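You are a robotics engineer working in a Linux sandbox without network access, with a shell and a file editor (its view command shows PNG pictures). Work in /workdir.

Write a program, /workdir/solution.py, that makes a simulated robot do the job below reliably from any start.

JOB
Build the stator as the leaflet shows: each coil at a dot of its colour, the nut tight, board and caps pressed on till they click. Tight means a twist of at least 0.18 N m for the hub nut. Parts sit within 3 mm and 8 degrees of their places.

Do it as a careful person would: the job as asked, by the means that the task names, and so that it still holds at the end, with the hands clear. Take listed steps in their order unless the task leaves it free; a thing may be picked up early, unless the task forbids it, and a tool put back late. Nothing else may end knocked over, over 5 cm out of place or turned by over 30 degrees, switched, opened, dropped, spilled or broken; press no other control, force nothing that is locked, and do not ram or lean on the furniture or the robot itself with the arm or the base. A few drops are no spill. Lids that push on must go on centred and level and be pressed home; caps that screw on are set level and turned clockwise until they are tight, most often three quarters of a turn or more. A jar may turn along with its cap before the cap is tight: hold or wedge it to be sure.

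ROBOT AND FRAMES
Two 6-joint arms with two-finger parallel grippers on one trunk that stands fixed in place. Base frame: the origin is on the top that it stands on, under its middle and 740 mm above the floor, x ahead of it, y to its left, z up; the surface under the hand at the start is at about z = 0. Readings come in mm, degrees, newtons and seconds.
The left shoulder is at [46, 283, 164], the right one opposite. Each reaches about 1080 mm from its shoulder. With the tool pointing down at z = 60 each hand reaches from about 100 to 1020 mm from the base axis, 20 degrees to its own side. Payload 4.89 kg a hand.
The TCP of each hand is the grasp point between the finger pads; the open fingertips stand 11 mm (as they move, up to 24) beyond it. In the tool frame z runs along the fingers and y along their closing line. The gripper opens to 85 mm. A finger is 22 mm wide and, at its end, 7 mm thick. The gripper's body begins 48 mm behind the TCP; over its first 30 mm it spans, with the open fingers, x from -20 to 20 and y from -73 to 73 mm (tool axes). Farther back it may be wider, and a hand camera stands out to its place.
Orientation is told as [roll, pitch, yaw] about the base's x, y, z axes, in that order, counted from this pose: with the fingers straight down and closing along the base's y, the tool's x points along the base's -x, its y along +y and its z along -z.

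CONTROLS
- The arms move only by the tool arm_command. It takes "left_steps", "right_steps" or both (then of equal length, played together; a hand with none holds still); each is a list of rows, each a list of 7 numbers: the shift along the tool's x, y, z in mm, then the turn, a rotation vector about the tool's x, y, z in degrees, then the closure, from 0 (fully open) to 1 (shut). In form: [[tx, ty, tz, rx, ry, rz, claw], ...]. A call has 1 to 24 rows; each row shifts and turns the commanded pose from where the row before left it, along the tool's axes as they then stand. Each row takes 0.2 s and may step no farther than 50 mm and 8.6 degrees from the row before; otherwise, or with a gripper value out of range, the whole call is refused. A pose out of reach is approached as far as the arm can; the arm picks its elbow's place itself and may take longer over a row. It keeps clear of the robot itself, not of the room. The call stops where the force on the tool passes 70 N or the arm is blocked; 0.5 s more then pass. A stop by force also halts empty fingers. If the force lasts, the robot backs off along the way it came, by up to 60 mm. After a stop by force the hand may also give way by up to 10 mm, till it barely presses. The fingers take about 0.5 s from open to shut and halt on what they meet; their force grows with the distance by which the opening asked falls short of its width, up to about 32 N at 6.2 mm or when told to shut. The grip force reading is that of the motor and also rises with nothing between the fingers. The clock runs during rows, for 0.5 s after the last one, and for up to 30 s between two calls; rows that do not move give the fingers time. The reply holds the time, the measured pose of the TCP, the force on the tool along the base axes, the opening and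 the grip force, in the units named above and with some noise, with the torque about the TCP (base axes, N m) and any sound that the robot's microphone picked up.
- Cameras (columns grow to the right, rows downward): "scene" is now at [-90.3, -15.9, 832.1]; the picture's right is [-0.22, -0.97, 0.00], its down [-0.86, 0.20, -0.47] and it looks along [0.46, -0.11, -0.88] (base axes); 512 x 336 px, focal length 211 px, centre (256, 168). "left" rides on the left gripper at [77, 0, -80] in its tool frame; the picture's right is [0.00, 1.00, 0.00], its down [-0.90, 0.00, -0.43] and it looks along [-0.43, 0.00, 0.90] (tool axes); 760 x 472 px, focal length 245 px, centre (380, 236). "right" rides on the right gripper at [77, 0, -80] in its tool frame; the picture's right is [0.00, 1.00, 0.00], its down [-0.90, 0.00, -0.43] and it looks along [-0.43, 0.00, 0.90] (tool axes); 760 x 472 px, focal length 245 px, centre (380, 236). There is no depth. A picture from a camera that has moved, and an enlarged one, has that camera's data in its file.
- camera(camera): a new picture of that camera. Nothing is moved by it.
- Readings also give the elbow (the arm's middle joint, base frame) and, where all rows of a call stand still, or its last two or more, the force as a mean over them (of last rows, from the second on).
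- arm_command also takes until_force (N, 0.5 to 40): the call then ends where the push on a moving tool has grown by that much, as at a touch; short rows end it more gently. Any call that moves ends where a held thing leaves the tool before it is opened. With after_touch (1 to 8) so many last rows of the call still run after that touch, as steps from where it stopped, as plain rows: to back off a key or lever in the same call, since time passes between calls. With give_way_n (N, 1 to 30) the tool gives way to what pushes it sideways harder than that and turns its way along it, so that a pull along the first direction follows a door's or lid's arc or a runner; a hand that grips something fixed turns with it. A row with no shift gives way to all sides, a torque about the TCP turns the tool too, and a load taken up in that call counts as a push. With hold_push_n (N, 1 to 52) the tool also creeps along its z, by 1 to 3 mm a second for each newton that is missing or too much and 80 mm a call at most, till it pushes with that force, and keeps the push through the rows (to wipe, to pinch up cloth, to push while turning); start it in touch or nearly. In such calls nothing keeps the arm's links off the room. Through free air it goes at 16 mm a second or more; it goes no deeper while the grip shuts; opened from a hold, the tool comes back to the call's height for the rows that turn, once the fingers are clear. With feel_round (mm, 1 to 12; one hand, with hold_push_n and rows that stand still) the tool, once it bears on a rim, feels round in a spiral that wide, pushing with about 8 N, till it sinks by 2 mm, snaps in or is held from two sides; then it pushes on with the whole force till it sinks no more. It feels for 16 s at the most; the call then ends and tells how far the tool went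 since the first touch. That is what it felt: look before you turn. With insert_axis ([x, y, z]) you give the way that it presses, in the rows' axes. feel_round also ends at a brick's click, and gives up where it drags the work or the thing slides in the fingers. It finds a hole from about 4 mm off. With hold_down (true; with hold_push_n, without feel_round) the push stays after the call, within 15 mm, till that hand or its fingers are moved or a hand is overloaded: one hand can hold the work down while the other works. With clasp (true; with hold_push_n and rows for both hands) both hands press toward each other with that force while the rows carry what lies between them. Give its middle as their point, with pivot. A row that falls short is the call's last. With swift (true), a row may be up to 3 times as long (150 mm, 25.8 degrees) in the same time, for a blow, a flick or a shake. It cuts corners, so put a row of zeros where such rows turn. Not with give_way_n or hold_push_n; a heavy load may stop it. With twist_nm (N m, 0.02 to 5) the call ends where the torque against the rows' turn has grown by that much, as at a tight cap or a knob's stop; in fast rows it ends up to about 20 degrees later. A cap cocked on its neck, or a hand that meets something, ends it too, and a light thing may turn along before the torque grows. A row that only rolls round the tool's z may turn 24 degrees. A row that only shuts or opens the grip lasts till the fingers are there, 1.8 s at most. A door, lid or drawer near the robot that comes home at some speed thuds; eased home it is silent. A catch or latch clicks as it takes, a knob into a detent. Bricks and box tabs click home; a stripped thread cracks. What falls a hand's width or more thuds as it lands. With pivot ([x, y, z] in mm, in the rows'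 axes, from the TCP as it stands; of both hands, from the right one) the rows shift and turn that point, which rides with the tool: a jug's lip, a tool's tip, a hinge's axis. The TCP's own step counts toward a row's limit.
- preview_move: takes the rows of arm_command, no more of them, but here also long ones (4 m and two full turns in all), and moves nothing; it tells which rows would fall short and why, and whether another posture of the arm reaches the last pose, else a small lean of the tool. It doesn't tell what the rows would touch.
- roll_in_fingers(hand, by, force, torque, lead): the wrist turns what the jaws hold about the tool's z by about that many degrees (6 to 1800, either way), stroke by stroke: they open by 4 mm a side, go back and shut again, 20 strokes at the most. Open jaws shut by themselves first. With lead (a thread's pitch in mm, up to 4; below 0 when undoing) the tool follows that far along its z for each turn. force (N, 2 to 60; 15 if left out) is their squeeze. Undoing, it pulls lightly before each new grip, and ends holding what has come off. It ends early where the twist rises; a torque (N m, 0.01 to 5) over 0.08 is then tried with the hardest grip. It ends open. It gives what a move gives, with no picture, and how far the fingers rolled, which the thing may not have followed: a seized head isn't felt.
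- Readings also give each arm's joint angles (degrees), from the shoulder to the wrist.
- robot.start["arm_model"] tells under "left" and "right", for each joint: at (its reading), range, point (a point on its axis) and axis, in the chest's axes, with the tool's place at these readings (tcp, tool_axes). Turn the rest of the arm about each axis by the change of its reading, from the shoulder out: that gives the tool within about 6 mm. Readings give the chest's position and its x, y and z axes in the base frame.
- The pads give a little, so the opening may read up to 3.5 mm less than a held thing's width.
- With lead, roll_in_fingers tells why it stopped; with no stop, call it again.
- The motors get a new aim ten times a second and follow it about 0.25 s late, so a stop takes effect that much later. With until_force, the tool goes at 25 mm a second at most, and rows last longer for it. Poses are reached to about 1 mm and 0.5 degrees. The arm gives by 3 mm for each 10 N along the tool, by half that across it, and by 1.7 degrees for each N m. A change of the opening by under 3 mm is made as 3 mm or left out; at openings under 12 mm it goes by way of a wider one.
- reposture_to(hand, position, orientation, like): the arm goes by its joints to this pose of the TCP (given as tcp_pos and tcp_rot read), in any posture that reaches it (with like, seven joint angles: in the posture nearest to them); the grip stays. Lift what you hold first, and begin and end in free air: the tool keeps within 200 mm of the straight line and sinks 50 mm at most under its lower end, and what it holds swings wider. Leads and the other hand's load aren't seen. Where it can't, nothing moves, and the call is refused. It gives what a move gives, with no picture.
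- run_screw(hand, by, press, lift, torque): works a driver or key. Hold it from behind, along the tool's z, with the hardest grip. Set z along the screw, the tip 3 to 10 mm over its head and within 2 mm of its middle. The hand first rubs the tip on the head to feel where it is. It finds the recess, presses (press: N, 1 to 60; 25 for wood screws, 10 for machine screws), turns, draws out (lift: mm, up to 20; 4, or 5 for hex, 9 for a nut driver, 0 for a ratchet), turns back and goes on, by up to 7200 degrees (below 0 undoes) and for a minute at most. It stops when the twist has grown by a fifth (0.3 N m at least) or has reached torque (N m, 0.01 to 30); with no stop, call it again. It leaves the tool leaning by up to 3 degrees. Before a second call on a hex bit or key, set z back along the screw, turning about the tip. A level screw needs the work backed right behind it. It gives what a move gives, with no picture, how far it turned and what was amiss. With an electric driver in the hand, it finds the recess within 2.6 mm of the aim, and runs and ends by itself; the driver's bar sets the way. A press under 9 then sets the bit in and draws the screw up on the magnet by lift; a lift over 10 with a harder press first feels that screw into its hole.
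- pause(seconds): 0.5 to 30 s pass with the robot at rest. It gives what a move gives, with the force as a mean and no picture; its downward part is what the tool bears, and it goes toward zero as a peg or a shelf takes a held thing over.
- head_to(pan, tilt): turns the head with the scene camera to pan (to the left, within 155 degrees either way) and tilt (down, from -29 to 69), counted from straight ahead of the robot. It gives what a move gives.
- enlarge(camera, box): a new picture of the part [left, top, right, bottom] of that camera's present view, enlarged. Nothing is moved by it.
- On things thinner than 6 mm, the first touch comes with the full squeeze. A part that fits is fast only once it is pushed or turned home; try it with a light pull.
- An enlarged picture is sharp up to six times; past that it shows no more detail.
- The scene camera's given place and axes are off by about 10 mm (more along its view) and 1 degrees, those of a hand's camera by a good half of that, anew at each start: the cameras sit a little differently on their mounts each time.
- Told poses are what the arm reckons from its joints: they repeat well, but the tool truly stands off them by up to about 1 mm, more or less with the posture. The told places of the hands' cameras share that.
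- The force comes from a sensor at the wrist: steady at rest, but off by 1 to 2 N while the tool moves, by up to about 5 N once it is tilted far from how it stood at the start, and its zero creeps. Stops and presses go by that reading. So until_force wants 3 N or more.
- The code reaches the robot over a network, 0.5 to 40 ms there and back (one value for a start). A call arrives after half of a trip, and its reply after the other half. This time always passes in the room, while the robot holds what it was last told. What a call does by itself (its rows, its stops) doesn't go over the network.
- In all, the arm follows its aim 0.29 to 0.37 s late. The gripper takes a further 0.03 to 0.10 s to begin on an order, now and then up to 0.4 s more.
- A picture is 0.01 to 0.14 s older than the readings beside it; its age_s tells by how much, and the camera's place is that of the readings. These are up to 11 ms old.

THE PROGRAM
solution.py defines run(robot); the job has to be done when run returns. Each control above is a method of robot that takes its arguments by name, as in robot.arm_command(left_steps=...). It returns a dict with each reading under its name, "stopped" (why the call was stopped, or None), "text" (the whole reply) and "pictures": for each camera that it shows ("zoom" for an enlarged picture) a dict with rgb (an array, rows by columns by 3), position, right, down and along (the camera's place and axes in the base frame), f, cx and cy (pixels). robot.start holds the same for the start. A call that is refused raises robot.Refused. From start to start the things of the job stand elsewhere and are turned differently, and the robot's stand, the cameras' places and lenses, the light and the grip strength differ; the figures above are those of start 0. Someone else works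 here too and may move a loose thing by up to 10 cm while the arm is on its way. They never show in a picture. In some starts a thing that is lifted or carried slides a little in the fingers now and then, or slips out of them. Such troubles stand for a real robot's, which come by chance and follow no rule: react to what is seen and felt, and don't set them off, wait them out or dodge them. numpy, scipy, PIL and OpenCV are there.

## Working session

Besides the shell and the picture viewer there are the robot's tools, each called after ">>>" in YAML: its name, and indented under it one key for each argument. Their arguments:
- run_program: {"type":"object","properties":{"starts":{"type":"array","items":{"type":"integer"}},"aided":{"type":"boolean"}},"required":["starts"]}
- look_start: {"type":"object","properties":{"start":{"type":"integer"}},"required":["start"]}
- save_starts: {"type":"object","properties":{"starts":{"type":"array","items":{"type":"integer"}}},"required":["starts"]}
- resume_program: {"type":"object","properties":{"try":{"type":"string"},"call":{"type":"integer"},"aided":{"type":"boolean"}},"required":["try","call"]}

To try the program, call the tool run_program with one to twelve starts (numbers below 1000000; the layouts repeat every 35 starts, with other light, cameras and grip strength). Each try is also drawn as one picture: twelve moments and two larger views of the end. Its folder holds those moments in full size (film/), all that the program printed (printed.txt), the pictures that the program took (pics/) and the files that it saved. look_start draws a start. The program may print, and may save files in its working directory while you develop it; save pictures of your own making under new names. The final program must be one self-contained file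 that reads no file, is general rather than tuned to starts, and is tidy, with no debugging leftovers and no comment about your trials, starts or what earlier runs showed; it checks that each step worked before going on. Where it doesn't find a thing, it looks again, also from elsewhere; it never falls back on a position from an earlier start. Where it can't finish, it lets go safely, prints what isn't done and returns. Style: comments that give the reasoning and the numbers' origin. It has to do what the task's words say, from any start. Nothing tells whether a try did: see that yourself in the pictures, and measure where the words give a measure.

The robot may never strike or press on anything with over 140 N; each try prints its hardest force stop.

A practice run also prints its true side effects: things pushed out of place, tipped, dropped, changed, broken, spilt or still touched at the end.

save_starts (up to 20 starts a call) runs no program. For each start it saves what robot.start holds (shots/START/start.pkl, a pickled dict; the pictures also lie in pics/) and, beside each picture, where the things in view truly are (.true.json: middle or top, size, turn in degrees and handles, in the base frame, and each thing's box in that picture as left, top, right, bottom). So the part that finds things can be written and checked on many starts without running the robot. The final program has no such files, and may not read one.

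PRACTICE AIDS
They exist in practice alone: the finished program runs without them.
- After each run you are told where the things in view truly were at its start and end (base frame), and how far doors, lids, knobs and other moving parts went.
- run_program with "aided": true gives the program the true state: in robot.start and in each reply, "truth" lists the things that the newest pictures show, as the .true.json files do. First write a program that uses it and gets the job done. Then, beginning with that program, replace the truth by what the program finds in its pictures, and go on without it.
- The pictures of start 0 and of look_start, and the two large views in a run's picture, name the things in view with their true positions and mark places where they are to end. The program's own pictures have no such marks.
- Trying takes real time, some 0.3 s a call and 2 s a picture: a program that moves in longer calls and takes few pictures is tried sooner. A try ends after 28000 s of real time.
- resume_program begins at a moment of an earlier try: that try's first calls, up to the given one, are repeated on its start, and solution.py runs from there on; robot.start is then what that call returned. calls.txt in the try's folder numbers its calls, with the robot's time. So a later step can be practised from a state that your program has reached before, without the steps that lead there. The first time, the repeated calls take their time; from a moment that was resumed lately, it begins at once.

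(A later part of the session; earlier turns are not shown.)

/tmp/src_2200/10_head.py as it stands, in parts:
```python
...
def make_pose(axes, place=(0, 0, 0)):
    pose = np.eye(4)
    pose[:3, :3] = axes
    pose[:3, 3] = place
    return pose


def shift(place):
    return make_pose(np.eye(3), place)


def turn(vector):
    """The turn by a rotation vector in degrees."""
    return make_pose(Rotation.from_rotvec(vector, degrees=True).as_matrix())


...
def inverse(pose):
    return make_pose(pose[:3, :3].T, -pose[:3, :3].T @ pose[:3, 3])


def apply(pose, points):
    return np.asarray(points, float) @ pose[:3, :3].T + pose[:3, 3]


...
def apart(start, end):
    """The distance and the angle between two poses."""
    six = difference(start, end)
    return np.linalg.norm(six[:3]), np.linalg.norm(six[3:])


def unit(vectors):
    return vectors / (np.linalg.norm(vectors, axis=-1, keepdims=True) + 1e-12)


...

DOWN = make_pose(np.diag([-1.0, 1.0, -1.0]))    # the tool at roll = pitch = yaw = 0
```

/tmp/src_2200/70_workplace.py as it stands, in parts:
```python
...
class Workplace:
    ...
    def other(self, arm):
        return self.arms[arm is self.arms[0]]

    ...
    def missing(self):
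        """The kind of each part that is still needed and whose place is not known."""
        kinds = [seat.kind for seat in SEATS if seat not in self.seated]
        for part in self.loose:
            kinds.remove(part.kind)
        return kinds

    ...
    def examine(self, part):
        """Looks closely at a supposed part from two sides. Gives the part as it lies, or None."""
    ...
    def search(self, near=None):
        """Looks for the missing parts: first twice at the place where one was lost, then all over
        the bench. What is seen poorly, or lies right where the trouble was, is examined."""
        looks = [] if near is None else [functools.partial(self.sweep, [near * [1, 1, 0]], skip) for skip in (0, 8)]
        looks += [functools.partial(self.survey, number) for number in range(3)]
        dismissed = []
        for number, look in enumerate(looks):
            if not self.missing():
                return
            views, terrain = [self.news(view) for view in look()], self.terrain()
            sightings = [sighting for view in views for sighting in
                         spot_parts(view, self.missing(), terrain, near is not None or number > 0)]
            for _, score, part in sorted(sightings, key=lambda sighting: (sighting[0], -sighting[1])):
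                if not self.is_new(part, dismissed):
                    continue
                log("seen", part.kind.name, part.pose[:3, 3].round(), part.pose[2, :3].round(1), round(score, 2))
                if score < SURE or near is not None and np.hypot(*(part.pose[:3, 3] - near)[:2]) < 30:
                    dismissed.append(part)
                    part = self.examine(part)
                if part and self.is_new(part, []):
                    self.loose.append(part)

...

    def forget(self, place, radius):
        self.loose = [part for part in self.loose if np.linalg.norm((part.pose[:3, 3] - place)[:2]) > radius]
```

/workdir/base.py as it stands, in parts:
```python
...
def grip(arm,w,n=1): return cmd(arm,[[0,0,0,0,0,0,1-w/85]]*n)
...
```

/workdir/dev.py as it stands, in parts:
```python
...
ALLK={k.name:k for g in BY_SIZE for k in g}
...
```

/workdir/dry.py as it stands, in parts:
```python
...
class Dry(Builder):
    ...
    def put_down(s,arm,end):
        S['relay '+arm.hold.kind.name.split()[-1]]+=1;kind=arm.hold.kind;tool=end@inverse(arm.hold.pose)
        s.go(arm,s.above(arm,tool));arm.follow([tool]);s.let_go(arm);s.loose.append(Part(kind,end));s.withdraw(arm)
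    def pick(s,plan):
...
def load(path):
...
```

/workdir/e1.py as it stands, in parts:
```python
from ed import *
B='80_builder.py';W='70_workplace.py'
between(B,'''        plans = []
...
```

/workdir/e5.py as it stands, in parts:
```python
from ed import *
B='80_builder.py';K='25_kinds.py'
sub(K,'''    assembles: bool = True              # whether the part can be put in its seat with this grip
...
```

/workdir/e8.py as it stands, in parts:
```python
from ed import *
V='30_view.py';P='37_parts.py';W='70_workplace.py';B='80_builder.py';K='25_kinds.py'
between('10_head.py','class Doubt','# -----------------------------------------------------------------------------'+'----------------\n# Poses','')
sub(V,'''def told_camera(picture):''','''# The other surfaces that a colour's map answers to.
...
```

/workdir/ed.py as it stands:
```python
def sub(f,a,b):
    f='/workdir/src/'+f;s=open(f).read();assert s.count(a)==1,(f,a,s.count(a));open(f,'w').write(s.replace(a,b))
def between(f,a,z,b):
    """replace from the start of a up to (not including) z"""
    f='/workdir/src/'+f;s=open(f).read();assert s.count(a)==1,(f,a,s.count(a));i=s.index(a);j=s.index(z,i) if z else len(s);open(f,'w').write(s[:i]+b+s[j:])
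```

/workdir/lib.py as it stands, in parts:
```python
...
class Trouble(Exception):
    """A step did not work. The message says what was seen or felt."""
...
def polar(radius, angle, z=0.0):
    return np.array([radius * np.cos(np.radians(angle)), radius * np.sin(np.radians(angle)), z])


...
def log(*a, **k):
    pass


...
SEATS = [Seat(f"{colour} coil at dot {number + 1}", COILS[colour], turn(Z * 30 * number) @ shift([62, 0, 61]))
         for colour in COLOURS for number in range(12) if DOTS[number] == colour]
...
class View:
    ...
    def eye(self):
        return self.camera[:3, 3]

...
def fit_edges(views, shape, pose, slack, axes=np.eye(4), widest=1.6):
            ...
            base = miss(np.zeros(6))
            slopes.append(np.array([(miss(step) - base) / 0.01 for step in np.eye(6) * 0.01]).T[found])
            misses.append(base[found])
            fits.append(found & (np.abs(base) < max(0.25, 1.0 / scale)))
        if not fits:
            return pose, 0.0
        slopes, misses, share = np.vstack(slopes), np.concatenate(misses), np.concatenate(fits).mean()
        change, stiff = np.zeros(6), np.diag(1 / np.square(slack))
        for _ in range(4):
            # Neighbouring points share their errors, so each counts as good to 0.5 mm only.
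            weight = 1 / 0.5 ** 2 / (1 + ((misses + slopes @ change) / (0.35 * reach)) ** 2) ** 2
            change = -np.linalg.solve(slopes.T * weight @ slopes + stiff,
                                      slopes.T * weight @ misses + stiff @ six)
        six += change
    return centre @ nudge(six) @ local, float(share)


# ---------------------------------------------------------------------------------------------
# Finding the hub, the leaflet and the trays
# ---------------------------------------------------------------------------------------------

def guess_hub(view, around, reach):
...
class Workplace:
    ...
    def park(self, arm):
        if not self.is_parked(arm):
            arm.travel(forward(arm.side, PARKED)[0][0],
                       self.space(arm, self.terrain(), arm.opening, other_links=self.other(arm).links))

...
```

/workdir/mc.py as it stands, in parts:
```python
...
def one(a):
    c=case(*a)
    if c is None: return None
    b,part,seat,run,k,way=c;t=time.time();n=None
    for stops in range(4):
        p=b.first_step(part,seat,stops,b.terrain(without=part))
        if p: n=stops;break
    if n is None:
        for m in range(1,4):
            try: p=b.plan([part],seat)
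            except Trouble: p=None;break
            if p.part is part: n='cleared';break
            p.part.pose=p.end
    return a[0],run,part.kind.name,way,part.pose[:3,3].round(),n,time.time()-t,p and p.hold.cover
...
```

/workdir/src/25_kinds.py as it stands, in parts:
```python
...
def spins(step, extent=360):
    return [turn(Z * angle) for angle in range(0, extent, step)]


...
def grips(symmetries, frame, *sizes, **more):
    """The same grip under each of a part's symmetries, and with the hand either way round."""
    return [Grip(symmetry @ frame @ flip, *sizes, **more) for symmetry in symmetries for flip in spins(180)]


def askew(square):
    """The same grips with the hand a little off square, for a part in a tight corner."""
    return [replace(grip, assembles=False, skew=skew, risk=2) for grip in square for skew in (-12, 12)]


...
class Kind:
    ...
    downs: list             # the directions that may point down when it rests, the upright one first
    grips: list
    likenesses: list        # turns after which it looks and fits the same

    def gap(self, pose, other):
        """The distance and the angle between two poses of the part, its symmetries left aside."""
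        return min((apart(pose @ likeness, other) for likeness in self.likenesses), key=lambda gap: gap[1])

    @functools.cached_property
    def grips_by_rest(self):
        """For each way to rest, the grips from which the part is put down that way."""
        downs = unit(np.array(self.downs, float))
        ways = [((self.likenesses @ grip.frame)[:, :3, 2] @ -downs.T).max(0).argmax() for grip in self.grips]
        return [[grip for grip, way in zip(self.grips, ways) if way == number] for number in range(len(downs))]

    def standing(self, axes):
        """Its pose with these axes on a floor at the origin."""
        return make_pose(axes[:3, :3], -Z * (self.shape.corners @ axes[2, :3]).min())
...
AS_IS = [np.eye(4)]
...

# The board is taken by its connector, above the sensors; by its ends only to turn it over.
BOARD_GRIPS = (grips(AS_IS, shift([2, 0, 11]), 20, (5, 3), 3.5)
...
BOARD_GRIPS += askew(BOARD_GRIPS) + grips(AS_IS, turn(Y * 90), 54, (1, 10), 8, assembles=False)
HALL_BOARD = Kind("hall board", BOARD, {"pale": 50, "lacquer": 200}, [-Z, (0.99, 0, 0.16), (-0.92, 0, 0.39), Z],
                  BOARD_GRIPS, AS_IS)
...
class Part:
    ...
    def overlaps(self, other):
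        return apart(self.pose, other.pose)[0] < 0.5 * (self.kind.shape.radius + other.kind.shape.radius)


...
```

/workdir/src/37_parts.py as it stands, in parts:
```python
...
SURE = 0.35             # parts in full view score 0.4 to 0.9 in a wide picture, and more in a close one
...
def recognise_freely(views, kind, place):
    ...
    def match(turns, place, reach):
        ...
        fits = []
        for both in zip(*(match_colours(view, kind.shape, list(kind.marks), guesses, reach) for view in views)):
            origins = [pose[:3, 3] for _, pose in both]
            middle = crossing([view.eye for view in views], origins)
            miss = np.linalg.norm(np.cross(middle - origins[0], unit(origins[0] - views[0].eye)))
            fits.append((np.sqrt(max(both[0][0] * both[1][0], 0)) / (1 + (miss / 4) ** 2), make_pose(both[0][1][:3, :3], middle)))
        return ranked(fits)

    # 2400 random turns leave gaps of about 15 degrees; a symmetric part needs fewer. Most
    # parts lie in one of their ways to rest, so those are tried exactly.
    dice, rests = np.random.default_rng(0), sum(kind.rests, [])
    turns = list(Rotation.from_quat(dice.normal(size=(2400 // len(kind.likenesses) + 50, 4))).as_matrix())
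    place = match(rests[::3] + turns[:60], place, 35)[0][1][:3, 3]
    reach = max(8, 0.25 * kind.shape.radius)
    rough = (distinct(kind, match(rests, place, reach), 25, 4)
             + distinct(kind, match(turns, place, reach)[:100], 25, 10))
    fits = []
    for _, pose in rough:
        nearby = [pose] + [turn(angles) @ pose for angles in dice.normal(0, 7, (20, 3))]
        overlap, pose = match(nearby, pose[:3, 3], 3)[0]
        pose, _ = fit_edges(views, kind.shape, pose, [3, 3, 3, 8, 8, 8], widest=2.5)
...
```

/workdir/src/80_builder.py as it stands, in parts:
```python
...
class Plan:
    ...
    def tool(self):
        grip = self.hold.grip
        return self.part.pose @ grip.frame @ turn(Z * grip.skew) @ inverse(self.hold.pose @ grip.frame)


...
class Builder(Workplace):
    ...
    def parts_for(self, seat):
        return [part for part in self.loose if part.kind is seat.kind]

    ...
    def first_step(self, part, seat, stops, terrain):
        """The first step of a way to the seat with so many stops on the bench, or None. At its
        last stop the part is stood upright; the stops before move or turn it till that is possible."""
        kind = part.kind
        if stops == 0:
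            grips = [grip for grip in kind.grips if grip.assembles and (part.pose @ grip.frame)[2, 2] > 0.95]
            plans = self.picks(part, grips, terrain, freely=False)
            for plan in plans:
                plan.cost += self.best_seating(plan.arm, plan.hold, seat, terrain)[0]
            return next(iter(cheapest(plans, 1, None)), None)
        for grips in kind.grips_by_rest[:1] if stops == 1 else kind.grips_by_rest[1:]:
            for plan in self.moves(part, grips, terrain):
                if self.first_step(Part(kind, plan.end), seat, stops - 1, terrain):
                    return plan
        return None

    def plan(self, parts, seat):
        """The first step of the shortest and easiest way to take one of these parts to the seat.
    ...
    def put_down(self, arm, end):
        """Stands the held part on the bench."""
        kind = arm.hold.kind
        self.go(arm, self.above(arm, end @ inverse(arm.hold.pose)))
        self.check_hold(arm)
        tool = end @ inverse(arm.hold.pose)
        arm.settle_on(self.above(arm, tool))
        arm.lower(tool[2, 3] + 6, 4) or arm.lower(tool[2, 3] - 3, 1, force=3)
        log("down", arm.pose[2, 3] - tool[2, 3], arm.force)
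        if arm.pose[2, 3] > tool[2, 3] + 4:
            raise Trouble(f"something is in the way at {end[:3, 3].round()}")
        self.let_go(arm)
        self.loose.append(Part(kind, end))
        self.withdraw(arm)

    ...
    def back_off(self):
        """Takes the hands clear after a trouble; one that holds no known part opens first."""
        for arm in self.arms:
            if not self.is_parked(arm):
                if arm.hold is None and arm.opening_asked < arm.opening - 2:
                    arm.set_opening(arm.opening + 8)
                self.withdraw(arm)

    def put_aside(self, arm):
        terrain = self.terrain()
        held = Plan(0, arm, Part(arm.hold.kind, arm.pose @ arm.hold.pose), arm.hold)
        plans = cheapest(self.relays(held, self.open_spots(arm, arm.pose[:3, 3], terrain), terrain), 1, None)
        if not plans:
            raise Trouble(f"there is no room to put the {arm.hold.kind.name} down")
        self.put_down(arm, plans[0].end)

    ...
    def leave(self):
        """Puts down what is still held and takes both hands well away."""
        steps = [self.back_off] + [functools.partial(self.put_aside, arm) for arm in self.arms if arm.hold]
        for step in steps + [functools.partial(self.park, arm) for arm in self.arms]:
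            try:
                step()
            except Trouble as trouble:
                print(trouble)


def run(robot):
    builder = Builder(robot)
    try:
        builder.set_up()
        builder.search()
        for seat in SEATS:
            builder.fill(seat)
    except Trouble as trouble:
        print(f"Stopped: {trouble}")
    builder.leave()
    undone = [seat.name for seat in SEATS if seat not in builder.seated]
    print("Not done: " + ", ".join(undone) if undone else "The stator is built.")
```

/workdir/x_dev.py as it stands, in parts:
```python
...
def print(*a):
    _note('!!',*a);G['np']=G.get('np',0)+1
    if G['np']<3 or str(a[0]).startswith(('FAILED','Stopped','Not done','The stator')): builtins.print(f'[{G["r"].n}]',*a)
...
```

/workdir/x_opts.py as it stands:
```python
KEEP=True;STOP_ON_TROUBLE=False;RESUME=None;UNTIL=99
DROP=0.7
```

```bash
cd /workdir; export OMP_NUM_THREADS=1; python - <<'E'
from ed import *
between('25_kinds.py','''    @functools.cached_property
    def grips_by_rest''','''AS_IS = ''','''    def way(self, axes):
        """The number of the way to rest that is nearest to these axes, and its down direction."""
        downs = np.array([apply(axes @ likeness, unit(np.array(self.downs))) - axes[:3, 3] for likeness in self.likenesses])
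        nearest = np.unravel_index(downs[..., 2].argmin(), downs.shape[:2])
        return nearest[1], downs[nearest]

    @functools.cached_property
    def grips_by_rest(self):
        """For each way to rest, the grips from which the part is put down that way."""
        ways = [self.way(inverse(grip.frame))[0] for grip in self.grips]
        return [[grip for grip, way in zip(self.grips, ways) if way == number] for number in range(len(self.downs))]

    def standing(self, axes):
        """Its pose with these axes on a floor at the origin."""
        return make_pose(axes[:3, :3], -Z * (self.shape.corners @ axes[2, :3]).min())

    def settled(self, pose):
        """The pose that it tips into when it is let go on the bench in this one."""
        return shift(pose[:3, 3] * [1, 1, 0]) @ self.standing(turn_down(self.way(pose)[1]) @ pose)

    @functools.cached_property
    def rests(self):
        """For each way to rest, its different poses on a floor at the origin, 10 degrees apart."""
        ways = []
        for down in unit(np.array(self.downs)):
            rest = self.standing(turn_down(down))
            poses = [rest]
            for spin in spins(10)[1:]:
                if self.gap(spin @ rest, rest)[1] < 8:
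                    break
                poses.append(spin @ rest)
            ways.append(poses)
        return ways


''')
sub('10_head.py','''DOWN = make_pose''','''def turn_down(way):
    """The least turn that makes a direction point straight down."""
    axis = np.cross(way, -Z)
    return turn(unit(axis + 1e-6 * Y) * np.degrees(np.arctan2(np.linalg.norm(axis), -way[2])))


DOWN = make_pose''')
between('25_kinds.py','# The board is taken by its connector','HALL_BOARD = ','''# The board is taken by its connector, above the sensors. One that has fallen over is taken by its
# ends and put down on an edge: at 35 degrees it tips onto its underside, at 90 onto its side.
BOARD_GRIPS = (grips(AS_IS, shift([2, 0, 11]), 20, (5, 3), 3.5)
               + grips(AS_IS, shift([2, 0, 11]) @ turn(Z * 90), 12, (9, 3), 3, assembles=False))
BOARD_GRIPS += (askew(BOARD_GRIPS)
                + grips([turn(Y * 35), turn(Y * -35)], np.eye(4), 54, (7, 4), 4, assembles=False)
                + grips([turn(Y * 90), turn(Y * -90)], np.eye(4), 54, (1, 10), 8, assembles=False))
''')
sub('80_builder.py','if self.first_step(Part(kind, plan.end), seat','if self.first_step(Part(kind, kind.settled(plan.end)), seat')
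sub('80_builder.py','self.loose.append(Part(kind, end))','self.loose.append(Part(kind, kind.settled(end)))')
between('37_parts.py','    # 2400 random turns','    place = match(rests','''    # 2400 random turns leave gaps of about 15 degrees; a symmetric part needs fewer. A part lies
    # in one of its ways to rest, or leans on something by up to 60 degrees from such a way.
    dice, rests = np.random.default_rng(0), sum(kind.rests, [])
    turns = Rotation.from_quat(dice.normal(size=(2400 // len(kind.likenesses) + 50, 4))).as_matrix()
    turns = [axes for axes in map(make_pose, turns) if kind.way(axes)[1][2] < -0.5]
''')
between('70_workplace.py','''                if not self.is_new(part, dismissed):''','''    def forget(''','''                if not self.is_new(part):
                    continue
                log("seen", part.kind.name, part.pose[:3, 3].round(), part.pose[2, :3].round(1), round(score, 2))
                if score < SURE or near is not None and np.hypot(*(part.pose[:3, 3] - near)[:2]) < 30:
                    if any(other.kind is part.kind and other.overlaps(part) for other in examined):
                        continue
                    examined.append(part)
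                    part = self.examine(part)
                if part and self.is_new(part):
                    self.loose.append(part)

    def is_new(self, part):
        """Whether such a part is missing, and this one is not known yet."""
        alike = [other for other in self.seated.values() if other.kind is part.kind]
        return part.kind in self.missing() and not any(part.overlaps(other) for other in self.loose + alike)

''')
sub('70_workplace.py','dismissed = []','examined = []')
E
sed -i 's/s.loose.append(Part(kind,end));s.withdraw/s.loose.append(Part(kind,kind.settled(end)));s.withdraw/' dry.py; sed -i 's/p.part.pose=p.end/p.part.pose=p.part.kind.settled(p.end)/' mc.py
./build.sh; python - <<'E'
from dev import *
for k in ALLK.values(): print(k.name,[len(g) for g in k.grips_by_rest],[len(r) for r in k.rests],[r[0][2].round(2).tolist() for r in k.rests])
E
time python mc.py 100 way board 2>&1 | tail -22
```

```text
terminal plate [24] [36] [[0.0, 0.0, 1.0, -0.0]]
yellow coil [12, 8, 2, 2, 0] [36, 36, 18, 18, 36] [[0.0, 0.0, 1.0, 23.9], [0.27, -0.96, 0.0, 14.14], [-1.0, 0.0, 0.0, 17.6], [1.0, 0.0, 0.0, 18.0], [0.8, 0.0, 0.6, 21.6]]
green coil [12, 8, 2, 2, 0] [36, 36, 18, 18, 36] [[0.0, 0.0, 1.0, 23.9], [0.27, -0.96, 0.0, 14.14], [-1.0, 0.0, 0.0, 17.6], [1.0, 0.0, 0.0, 18.0], [0.8, 0.0, 0.6, 21.6]]
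blue coil [12, 8, 2, 2, 0] [36, 36, 18, 18, 36] [[0.0, 0.0, 1.0, 23.9], [0.27, -0.96, 0.0, 14.14], [-1.0, 0.0, 0.0, 17.6], [1.0, 0.0, 0.0, 18.0], [0.8, 0.0, 0.6, 21.6]]
hall board [16, 2, 2, 0] [36, 36, 36, 36] [[0.0, 0.0, 1.0, -0.0], [-0.99, 0.0, -0.16, 10.12], [0.92, 0.0, -0.39, 10.51], [-0.0, 0.0, -1.0, 14.7]]
nut [48, 72] [6, 18] [[0.0, 0.0, 1.0, 5.6], [-0.0, -1.0, 0.0, 11.0]]
spacer [48, 72] [1, 18] [[0.0, 0.0, 1.0, 6.1], [-1.0, 0.0, 0.0, 11.5]]
yellow cap [48, 96, 24] [1, 36, 1] [[0.0, 0.0, 1.0, 10.55], [-1.0, 0.0, 0.0, 6.5], [-0.0, 0.0, -1.0, 10.55]]
green cap [48, 96, 24] [1, 36, 1] [[0.0, 0.0, 1.0, 10.55], [-1.0, 0.0, 0.0, 6.5], [-0.0, 0.0, -1.0, 10.55]]
blue cap [48, 96, 24] [1, 36, 1] [[0.0, 0.0, 1.0, 10.55], [-1.0, 0.0, 0.0, 6.5], [-0.0, 0.0, -1.0, 10.55]]
FAIL (1, '031_start66', 'hall board', np.int64(2), array([429., -12.,  30.]))
FAIL (2, '030_start67', 'hall board', np.int64(1), array([ -13., -310.,   10.]))
FAIL (10, '031_start36', 'hall board', np.int64(3), array([ -51., -323.,   15.]))
FAIL (31, '030_start49', 'hall board', np.int64(3), array([  57., -152.,   15.]))
FAIL (41, '030_start54', 'hall board', np.int64(3), array([448.,  -3.,  15.]))
FAIL (42, '031_start56', 'hall board', np.int64(3), array([468.,  33.,  15.]))
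FAIL (50, '031_start36', 'hall board', np.int64(3), array([ 143., -168.,   15.]))
FAIL (61, '031_start66', 'hall board', np.int64(1), array([466., -77.,  10.]))
FAIL (74, '031_start60', 'hall board', np.int64(3), array([452.,  19.,  15.]))
FAIL (82, '031_start36', 'hall board', np.int64(3), array([ 106., -170.,   15.]))
FAIL (87, '030_start54', 'hall board', np.int64(2), array([379., -24.,  11.]))
[(('board', 0, 0), 13), (('board', 0, 1), 3), (('board', 1, 1), 19), (('board', 1, 2), 6), (('board', 1, None), 2), (('board', 2, 1), 14), (('board', 2, 2), 15), (('board', 2, None), 2), (('board', 3, 2), 19), (('board', 3, None), 7)] time [0.22 0.85 1.13]
real	0m20.313s
user	0m38.172s
sys	0m0.635s
```

```bash
cd /workdir; export OMP_NUM_THREADS=1; python - <<'E'
from ed import *
between('80_builder.py','''        steps = [self.back_off] +''','''def run(robot)''','''        for _ in range(4):
            try:
                self.back_off()
                for arm in (arm for arm in self.arms if arm.hold):
                    self.put_aside(arm)
                for arm in self.arms:
                    self.park(arm)
                return
            except Trouble as trouble:
                print(trouble)


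''')
sub('80_builder.py','''            raise Trouble(f"something is in the way at''','''            self.spots = self.spots[np.hypot(*(self.spots - end[:3, 3])[:, :2].T) > 60]
            raise Trouble(f"something is in the way at''')
E
./build.sh; python - <<'E'
from dry import *
for ang in range(0,360,45):
    b=load('runs/032_start77/states/12.pkl');p=b.parts_for(SEATS[12])[0]
    p.pose=shift([350.4,61.6,105])@turn(polar(40,ang))@turn(Z*170)
    try: pl=b.plan([p],SEATS[12]);print(ang,pl.arm.name,pl.tool[:3,2],pl.end is not None and pl.end[:3,3],round(pl.cost,1),pl.hold.cover)
    except Trouble as e: print(ang,e)
E
cat src/35_fixtures.py; sed -n '1,/^def hand_points/p' src/40_body.py; cat build.sh opts.sh
```

```text
0 left [ 0.05  0.04 -1.  ] [149.89 100.1    0.  ] 4.5 1.0
45 left [-0.45  0.45 -0.77] [189.89 100.1    0.  ] 5.4 1.0
90 left [-0.64  0.   -0.77] [189.89 100.1    0.  ] 4.7 1.0
135 left [-0.45 -0.45 -0.77] [189.89 100.1    0.  ] 5.1 1.0
180 left [-0.04 -0.18 -0.98] [189.89 100.1    0.  ] 4.2 0.3333333333333333
225 left [ 0.4  -0.37 -0.84] [189.89 100.1    0.  ] 5.1 1.0
270 left [ 0.64 -0.   -0.77] [189.89 100.1    0.  ] 4.5 1.0
315 left [ 0.24  0.2  -0.95] [149.89 100.1    0.  ] 4.8 0.5555555555555556
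# ---------------------------------------------------------------------------------------------
# Finding the hub, the leaflet and the trays
# ---------------------------------------------------------------------------------------------

def guess_hub(view, around, reach):
    """The likeliest place of the hub in a wide picture, by its pale top, black disc and blue foot."""
    pose = shift([*around[:2], 0])
    for span in (reach, 40):            # the second round has the perspective right
        guesses = [shift(pose[:3, 3]) @ turn(Z * angle) for angle in (0, 22, 45, 67)]
        pose = ranked(match_colours(view, HUB, ["blue", "dark", "pale"], guesses, span))[0][1]
    return pose


def find_dots(view, guess, reach, angles):
    """The pose of the hub by its ring of dots, which leaves half a turn open; None if it is not
    there."""
    def best(guesses):
        return ranked(match_colours(view, DOT_RING, COLOURS, guesses, reach))[0]

    pose = best([guess @ turn(Z * angle) for angle in angles])[1]
    # Till the camera is calibrated, the ring may seem up to 20 mm nearer or farther than it is.
    sight = unit(view.eye - apply(pose, 73 * Z))
    overlap, pose = ranked(best([shift(sight * step) @ pose]) for step in range(-24, 25, 8))[0]
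    pose, share = fit_edges([view], DOT_RING, pose, [6, 6, 12, 3, 3, 3], widest=2.5)
    return pose if overlap > 0.25 and share > 0.6 else None


def calibrate(views, tools, rings):
    """Finds how a hand's camera is off its told pose, from pictures taken while the tool turned
    over the hub, and the poses that the ring of dots seemed to have. Gives that error, the true
    pose of the hub and the mean miss in mm."""
    seen = [view.pixels(apply(ring, DOT_PLACES)) for view, ring in zip(views, rings)]
    guess = shift([*rings[0][:2, 3], 0]) @ turn(Z * heading(rings[0][:3, 0]))
    # The camera is off by about 6 mm and 0.6 degrees; the fixture stands flat on the bench; and
    # the tool as a whole may lean a little more than the arm reckons.
    slack = np.array([6, 6, 6, 0.6, 0.6, 0.6, 20, 20, 0.1, 0.1, 0.1, 5, 0.3, 0.3])

    def misses(unknowns):
        dots, rows = apply(guess @ nudge(unknowns[6:12]), DOT_PLACES), []
        for view, tool, pixels in zip(views, tools, seen):
            lean = shift(tool[:3, 3]) @ turn([*unknowns[12:], 0]) @ shift(-tool[:3, 3])
            local = apply(inverse(lean @ view.told @ nudge(unknowns[:6])), dots)
            rows.append(local[:, :2] - (pixels - view.centre) / view.focal * local[:, 2:])
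        return np.ravel(rows)

    best = least_squares(lambda unknowns: np.r_[misses(unknowns) / 0.3, unknowns / slack], 0 * slack).x
    hub = guess @ nudge(best[6:12])
    middle = apply(hub, DOT_PLACES).mean(0)
    return (nudge(best[:6]), shift([*middle[:2], 0]) @ turn(Z * heading(hub[:3, 0])),
            np.abs(misses(best)).mean())


def face_key(views, hub):
    """Turns the hub's pose by half a turn if the black key is on the other side of the shaft. Bare
    steel can look dark as well, so the key's outline counts as much as its darkness."""
    def evidence(pose):
        scores = []
        for view in (view for view in views if apply(inverse(pose), view.eye)[0] > 0):
            key, share = fit_edges([view.behind([(HUB, pose)])], KEY, pose, [0.7, 0.7, 0.3, 0.1, 0.1, 0.5])
            middle = view.pixels(apply(key, [[KEY.corners.mean(0)]]))
            scores.append(share - view.colours_at(middle).mean() / view.bench_level)
        return np.mean(scores or [-0.4])    # the key gives -0.2 or more, bare steel -0.6 or less

    return max((hub, hub @ turn(Z * 180)), key=evidence)


def paper_and_bench(view):
    """Three images: 1 on the leaflet's paper, on the bench, and wherever the robot is not in the way."""
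    maps = colour_maps(view.rgb, view.bench_level, view.bench_warmth)
    rows, columns = np.indices(view.rgb.shape[:2])
    seen = view.without(view.blockers).unmasked[rows // 4, columns // 4].astype(np.float32)
    return seen * cv2.morphologyEx(maps["pale"], cv2.MORPH_CLOSE, np.ones((5, 5))), seen * maps["bench"], seen


def find_leaflet(views, hub):
    """The leaflet's pose and a score up to 1: paper just inside its edges, bench just before it
    and beside it. It stands 150 to 350 mm behind the hub, whose key points to the bench's front."""
    def probes(inset):
        across = np.linspace(-1, 1, 13)[:, None] * (LEAFLET_HALF - inset) * Y
        up = np.linspace(0.1, 0.8, 8)[:, None] * LEAFLET_TOP
        paper = [across + unit(LEAFLET_TOP) * inset]
        paper += [up + side * (LEAFLET_HALF - inset) * Y for side in (1, -1)]
        beside = [up[:3] * X + side * (LEAFLET_HALF + inset) * Y for side in (1, -1)]
        return np.vstack(paper), np.vstack([across - inset * X] + beside)

    def scores(trials, inset):
        angles = np.radians(trials[:, 2:])
        total = np.zeros(len(trials))
        for kind, points in enumerate(probes(inset)):
            ahead, aside = points[:, 0] + trials[:, :1], points[:, 1] + trials[:, 1:2]
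            world = np.stack([ahead * np.cos(angles) - aside * np.sin(angles),
                              ahead * np.sin(angles) + aside * np.cos(angles),
                              points[:, 2] + 0 * ahead], -1) + hub[:3, 3]
            sums, counts = 0.0, 0.5
            for view, image in zip(views, images):
                pixels = view.pixels(world).astype(np.float32)
                sums += cv2.remap(image[kind], pixels, None, cv2.INTER_NEAREST)
                counts += cv2.remap(image[2], pixels, None, cv2.INTER_NEAREST)
            total += (sums / counts).mean(1) / 2
        return total

    images = [paper_and_bench(view) for view in views]
    trials = np.array(list(itertools.product(range(150, 351, 15), range(-160, 161, 20), range(140, 221, 4))))
    trials = trials + [0, 0, heading(hub[:3, 0])]
    best = trials[scores(trials, 16).argmax()]
    for inset, steps in ((8, (4, 5, 1.0)), (4, (1.5, 2, 0.4))):
        trials = best + np.array(list(itertools.product(range(-5, 6), repeat=3))) * steps
        best = trials[scores(trials, inset).argmax()]
    pose = shift(hub[:3, 3]) @ turn(Z * best[2]) @ shift([*best[:2], 0])
    return pose, scores(best[None], 8)[0]


def chart_bench(views, middle):
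    """Places 4 mm apart, at half a tray's height, and for each 1 where the pictures show bench,
    -1 where they show something else and 0 where none shows it."""
    total = count = 0
    for view in views:
        places, maps, seen = view.flatten(middle + 9 * Z, 800, 4)
        total, count = total + 2 * maps["bench"] - seen, count + seen
    return places, (total / np.maximum(count, 1)).astype(np.float32)


def find_trays(views, places, chart):
    """The poses of all tray-sized rectangles that are not bench and have bench around them."""
    offsets = places[:81, :81] - places[40, 40]
    scores = []
    for spin in spins(2, 180):
        beyond = (np.abs(apply(inverse(spin), offsets)[..., :2]) - TRAY.corners.max(0)[:2]).max(-1)
        stencil = np.sign(beyond) * (np.abs(beyond) < 20)
        scores.append(cv2.filter2D(chart, -1, stencil / np.abs(stencil).sum(), borderType=cv2.BORDER_CONSTANT))
    best, angles = np.max(scores, axis=0), 2 * np.argmax(scores, axis=0)
    peaks = (best > 0.5) & (best == cv2.dilate(best, disc(35)))
    trays = []
    for place, angle in zip(places[peaks] * [1, 1, 0], angles[peaks]):
        # The rim has three edges side by side, so a fit from one guess may settle on the wrong one.
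        fits = [fit_edges(views, TRAY, shift(place) @ turn(Z * angle) @ shift(offset),
                          [4, 4, 0.01, 0.01, 0.01, 2], widest=4) for offset in 3 * SQUARE]
        trays.append(max(fits, key=lambda fit: fit[1])[0])
    return trays


# ---------------------------------------------------------------------------------------------
# The robot's body
# ---------------------------------------------------------------------------------------------

SIDES = {"left": 1, "right": -1}
FULL_OPENING = 85
UPPER_ARM, FOREARM, WRIST_OFFSET, WRIST, HAND = 425, 392, 134, 100, 242     # from arm_model
# arm_model's ranges less a few degrees, and less the stretched elbow and the straight wrist,
# where the joints could not follow the rows.
JOINT_RANGES = np.array([(-167, 167), (-92, 109), (15, 161), (-63, 270), (25, 155), (-171, 171)])

# The robot as capsules, sized to where preview_move says that it would meet itself; they agree
# with it to about 8 mm. An arm's are base, shoulder, upper arm, elbow, forearm, three wrist links,
# camera, the box opposite to it, and pad and knuckle of each finger.
LINK_RADII = np.array([70, 63, 59, 61, 43, 54, 45, 41, 18, 29, 13, 21, 13, 21])
OWN_PAIRS = np.array([(outer, inner) for outer in range(5, 14) for inner in range(3)]
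                     + [(outer, 4) for outer in range(8, 14)]).T
OWN_MARGIN, OTHER_MARGIN = 24, 11       # what the robot keeps free within an arm and between the two
MAST = np.array([[(-4, 0, 105), (-186, 0, 800)], [(0, 0, 0), (0, 0, 29)]])     # pole and base
MAST_RADII = np.array([23, 55])
FEET, FOOT_RADIUS = np.array([[(60, y, 52), (60, y, 54)] for y in (420, -420)]), 98


def hand_links(opening):
    """The ends of the hand's capsules in the tool's frame."""
    tip, face = fingertip(opening), opening / 2
    finger = np.array([[(0, face + 5, tip - 16), (0, face + 9, tip - 42)],
                       [(0, face + 14, tip - 58), (0, 45 + 0.1 * opening, -71)]])
    return np.vstack([[[(0, 0, -262), (0, 0, -110)], [(50, 0, -115), (80, 0, -104)],
                       [(-29, 0, -99), (-29, 0, -110)]], finger, finger * [1, -1, 1]])


def shoulder(side):
    return np.array([60, 420 * side, 164.0])


def arm_plane(side, bearing):
    """The level directions along and across the plane that an arm bends in."""
    ahead = np.column_stack([np.cos(bearing), np.sin(bearing), np.zeros_like(bearing)])
    return ahead, side * np.cross(ahead, Z)


def forward(side, joints, opening=FULL_OPENING):
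    """For rows of six joint angles: the tool's poses and the two ends of each link."""
    q = np.radians(np.atleast_2d(joints)).T[:, :, None]
    ahead, across = arm_plane(side, -side * q[0, :, 0])

    def leaning(angle):
        return ahead * np.sin(angle) + Z * np.cos(angle)

    root = shoulder(side) + 0 * ahead
    elbow = root + UPPER_ARM * leaning(q[1])
    first = elbow + FOREARM * leaning(q[1] + q[2])
    second = first + WRIST_OFFSET * across
    swivel = leaning(q[1] + q[2] - q[3] + np.pi / 2)
    z = across * np.cos(q[4]) + leaning(q[1] + q[2] - q[3] + np.pi) * np.sin(q[4])
    x = -swivel * np.cos(q[5]) + side * np.cross(z, swivel) * np.sin(q[5])
    poses = np.tile(np.eye(4), (len(x), 1, 1))
    poses[:, :3] = np.stack([x, np.cross(z, x), z, second + WRIST * swivel + HAND * z], 2)
    arm = [(root * [1, 1, 0] + 8 * across, root + 8 * across + 7 * Z),
           (root + 38 * across, root + 149 * across),
           (root + 138 * across, elbow + 138 * across), (elbow + 7 * across, elbow + 159 * across),
           (elbow + 7 * across, first + 7 * across), (first - 13 * across, first + 127 * across),
           (second - 10 * swivel, second + 110 * swivel)]
    hand = carry(poses, hand_links(opening).reshape(-1, 3)).reshape(len(x), 7, 2, 3)
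    return poses, np.concatenate([np.transpose(arm, (2, 0, 1, 3)), hand], 1)


def backward(side, poses):
    """The joint angles for tool poses, in the posture that the arms start in (elbow up, wrist
    unflipped); NaN where there are none."""
    poses = np.reshape(poses, (-1, 4, 4))
    x, z = poses[:, :3, 0], poses[:, :3, 2]
    wrist = poses[:, :3, 3] - HAND * z - shoulder(side)
    with np.errstate(invalid="ignore"):
        bearing = (np.arctan2(wrist[:, 1], wrist[:, 0])
                   + side * np.arcsin(WRIST_OFFSET / np.hypot(wrist[:, 0], wrist[:, 1])))
        ahead, across = arm_plane(side, bearing)
        lean = np.arctan2((z * ahead).sum(1), z[:, 2]) - np.pi / 2
        swivel = ahead * np.sin(lean)[:, None] + Z * np.cos(lean)[:, None]
        out, up = ((wrist - WRIST * swivel) * ahead).sum(1), (wrist - WRIST * swivel)[:, 2]
        bend = np.arccos((out ** 2 + up ** 2 - UPPER_ARM ** 2 - FOREARM ** 2)
                         / (2 * UPPER_ARM * FOREARM))
        lift = np.arctan2(out, up) - np.arctan2(FOREARM * np.sin(bend),
                                                UPPER_ARM + FOREARM * np.cos(bend))
        joints = np.column_stack([
            -side * bearing, lift, bend, lift + bend + np.pi / 2 - lean,
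            np.arccos((z * across).sum(1)),
            np.arctan2(side * (x * np.cross(z, swivel)).sum(1), -(x * swivel).sum(1))])
        lowest = JOINT_RANGES.mean(1) - 180
        return (np.degrees(joints) - lowest) % 360 + lowest


def carry(poses, points):
    """The same points under each of many poses."""
    return points @ poses[:, :3, :3].transpose(0, 2, 1) + poses[:, None, :3, 3]


def segment_gaps(first, second):
    """The distances between line segments, each given by its two ends."""
    def dot(a, b):
        return np.einsum("...i,...i->...", a, b)

    u, v = first[..., 1, :] - first[..., 0, :], second[..., 1, :] - second[..., 0, :]
    w = first[..., 0, :] - second[..., 0, :]
    uu, uv, vv, uw, vw = dot(u, u), dot(u, v), dot(v, v), dot(u, w), dot(v, w)
    s = np.clip((uv * vw - vv * uw) / (uu * vv - uv * uv + 1e-6), 0, 1)
    t = np.clip((uv * s + vw) / vv, 0, 1)
    s = np.clip((uv * t - uw) / uu, 0, 1)
    return np.linalg.norm(w + s[..., None] * u - t[..., None] * v, axis=-1)


def body_clearance(side, joints, links, other_links):
    """For each posture, the room left between the arm and the rest of the robot; below 0 the
    robot would not go there."""
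    outer, inner = OWN_PAIRS
    own = (segment_gaps(links[:, outer], links[:, inner])
           - LINK_RADII[outer] - LINK_RADII[inner] - OWN_MARGIN)
    fixed = np.concatenate([MAST, other_links])
    radii = np.r_[MAST_RADII, LINK_RADII + OTHER_MARGIN]
    rest = segment_gaps(links[:, 1:, None], fixed) - LINK_RADII[1:, None] - radii
    feet = segment_gaps(links[:, 4:, None], FEET) - LINK_RADII[4:, None] - FOOT_RADIUS
    # Over its own shoulder, the smallest step of the wrist would swing the arm round.
    ahead = arm_plane(side, np.radians(-side * joints[:, 0]))[0]
    out = ((links[:, 7, 0] - shoulder(side)) * ahead).sum(1)
    # A degree to a joint's limit counts as 3 mm.
    limits = 3 * np.minimum(joints - JOINT_RANGES[:, 0], JOINT_RANGES[:, 1] - joints)
    return np.min([own.min(1), rest.min((1, 2)), feet.min((1, 2)), limits.min(1), out - 80], axis=0)


@functools.lru_cache
def hand_points(opening):
#!/bin/bash
cd /workdir; cat src/*.py > lib.py; if [ -n "$1" ]; then cat lib.py "$@" > solution.py; else cp lib.py solution.py; fi
#!/bin/bash
# opts.sh [run state] [UNTIL] [STOP]
cd /workdir
if [ -n "$1" ] && [ "$1" != - ]; then R="'/workdir/runs/$1/states/$2.pkl'"; python -c "import pickle;print('call',pickle.load(open($R,'rb'))['n'])"; else R=None; fi
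echo "KEEP=True;STOP_ON_TROUBLE=${4:-True};RESUME=$R;UNTIL=${3:-99}" > x_opts.py
./build.sh x_dev.py
```

```bash
cd /workdir; ./opts.sh - - 99 False; cat x_opts.py; export OMP_NUM_THREADS=1; python dry.py 'runs/031_start56/states/0.pkl' 2>&1 | tail -3
```

```text
KEEP=True;STOP_ON_TROUBLE=False;RESUME=None;UNTIL=99
```

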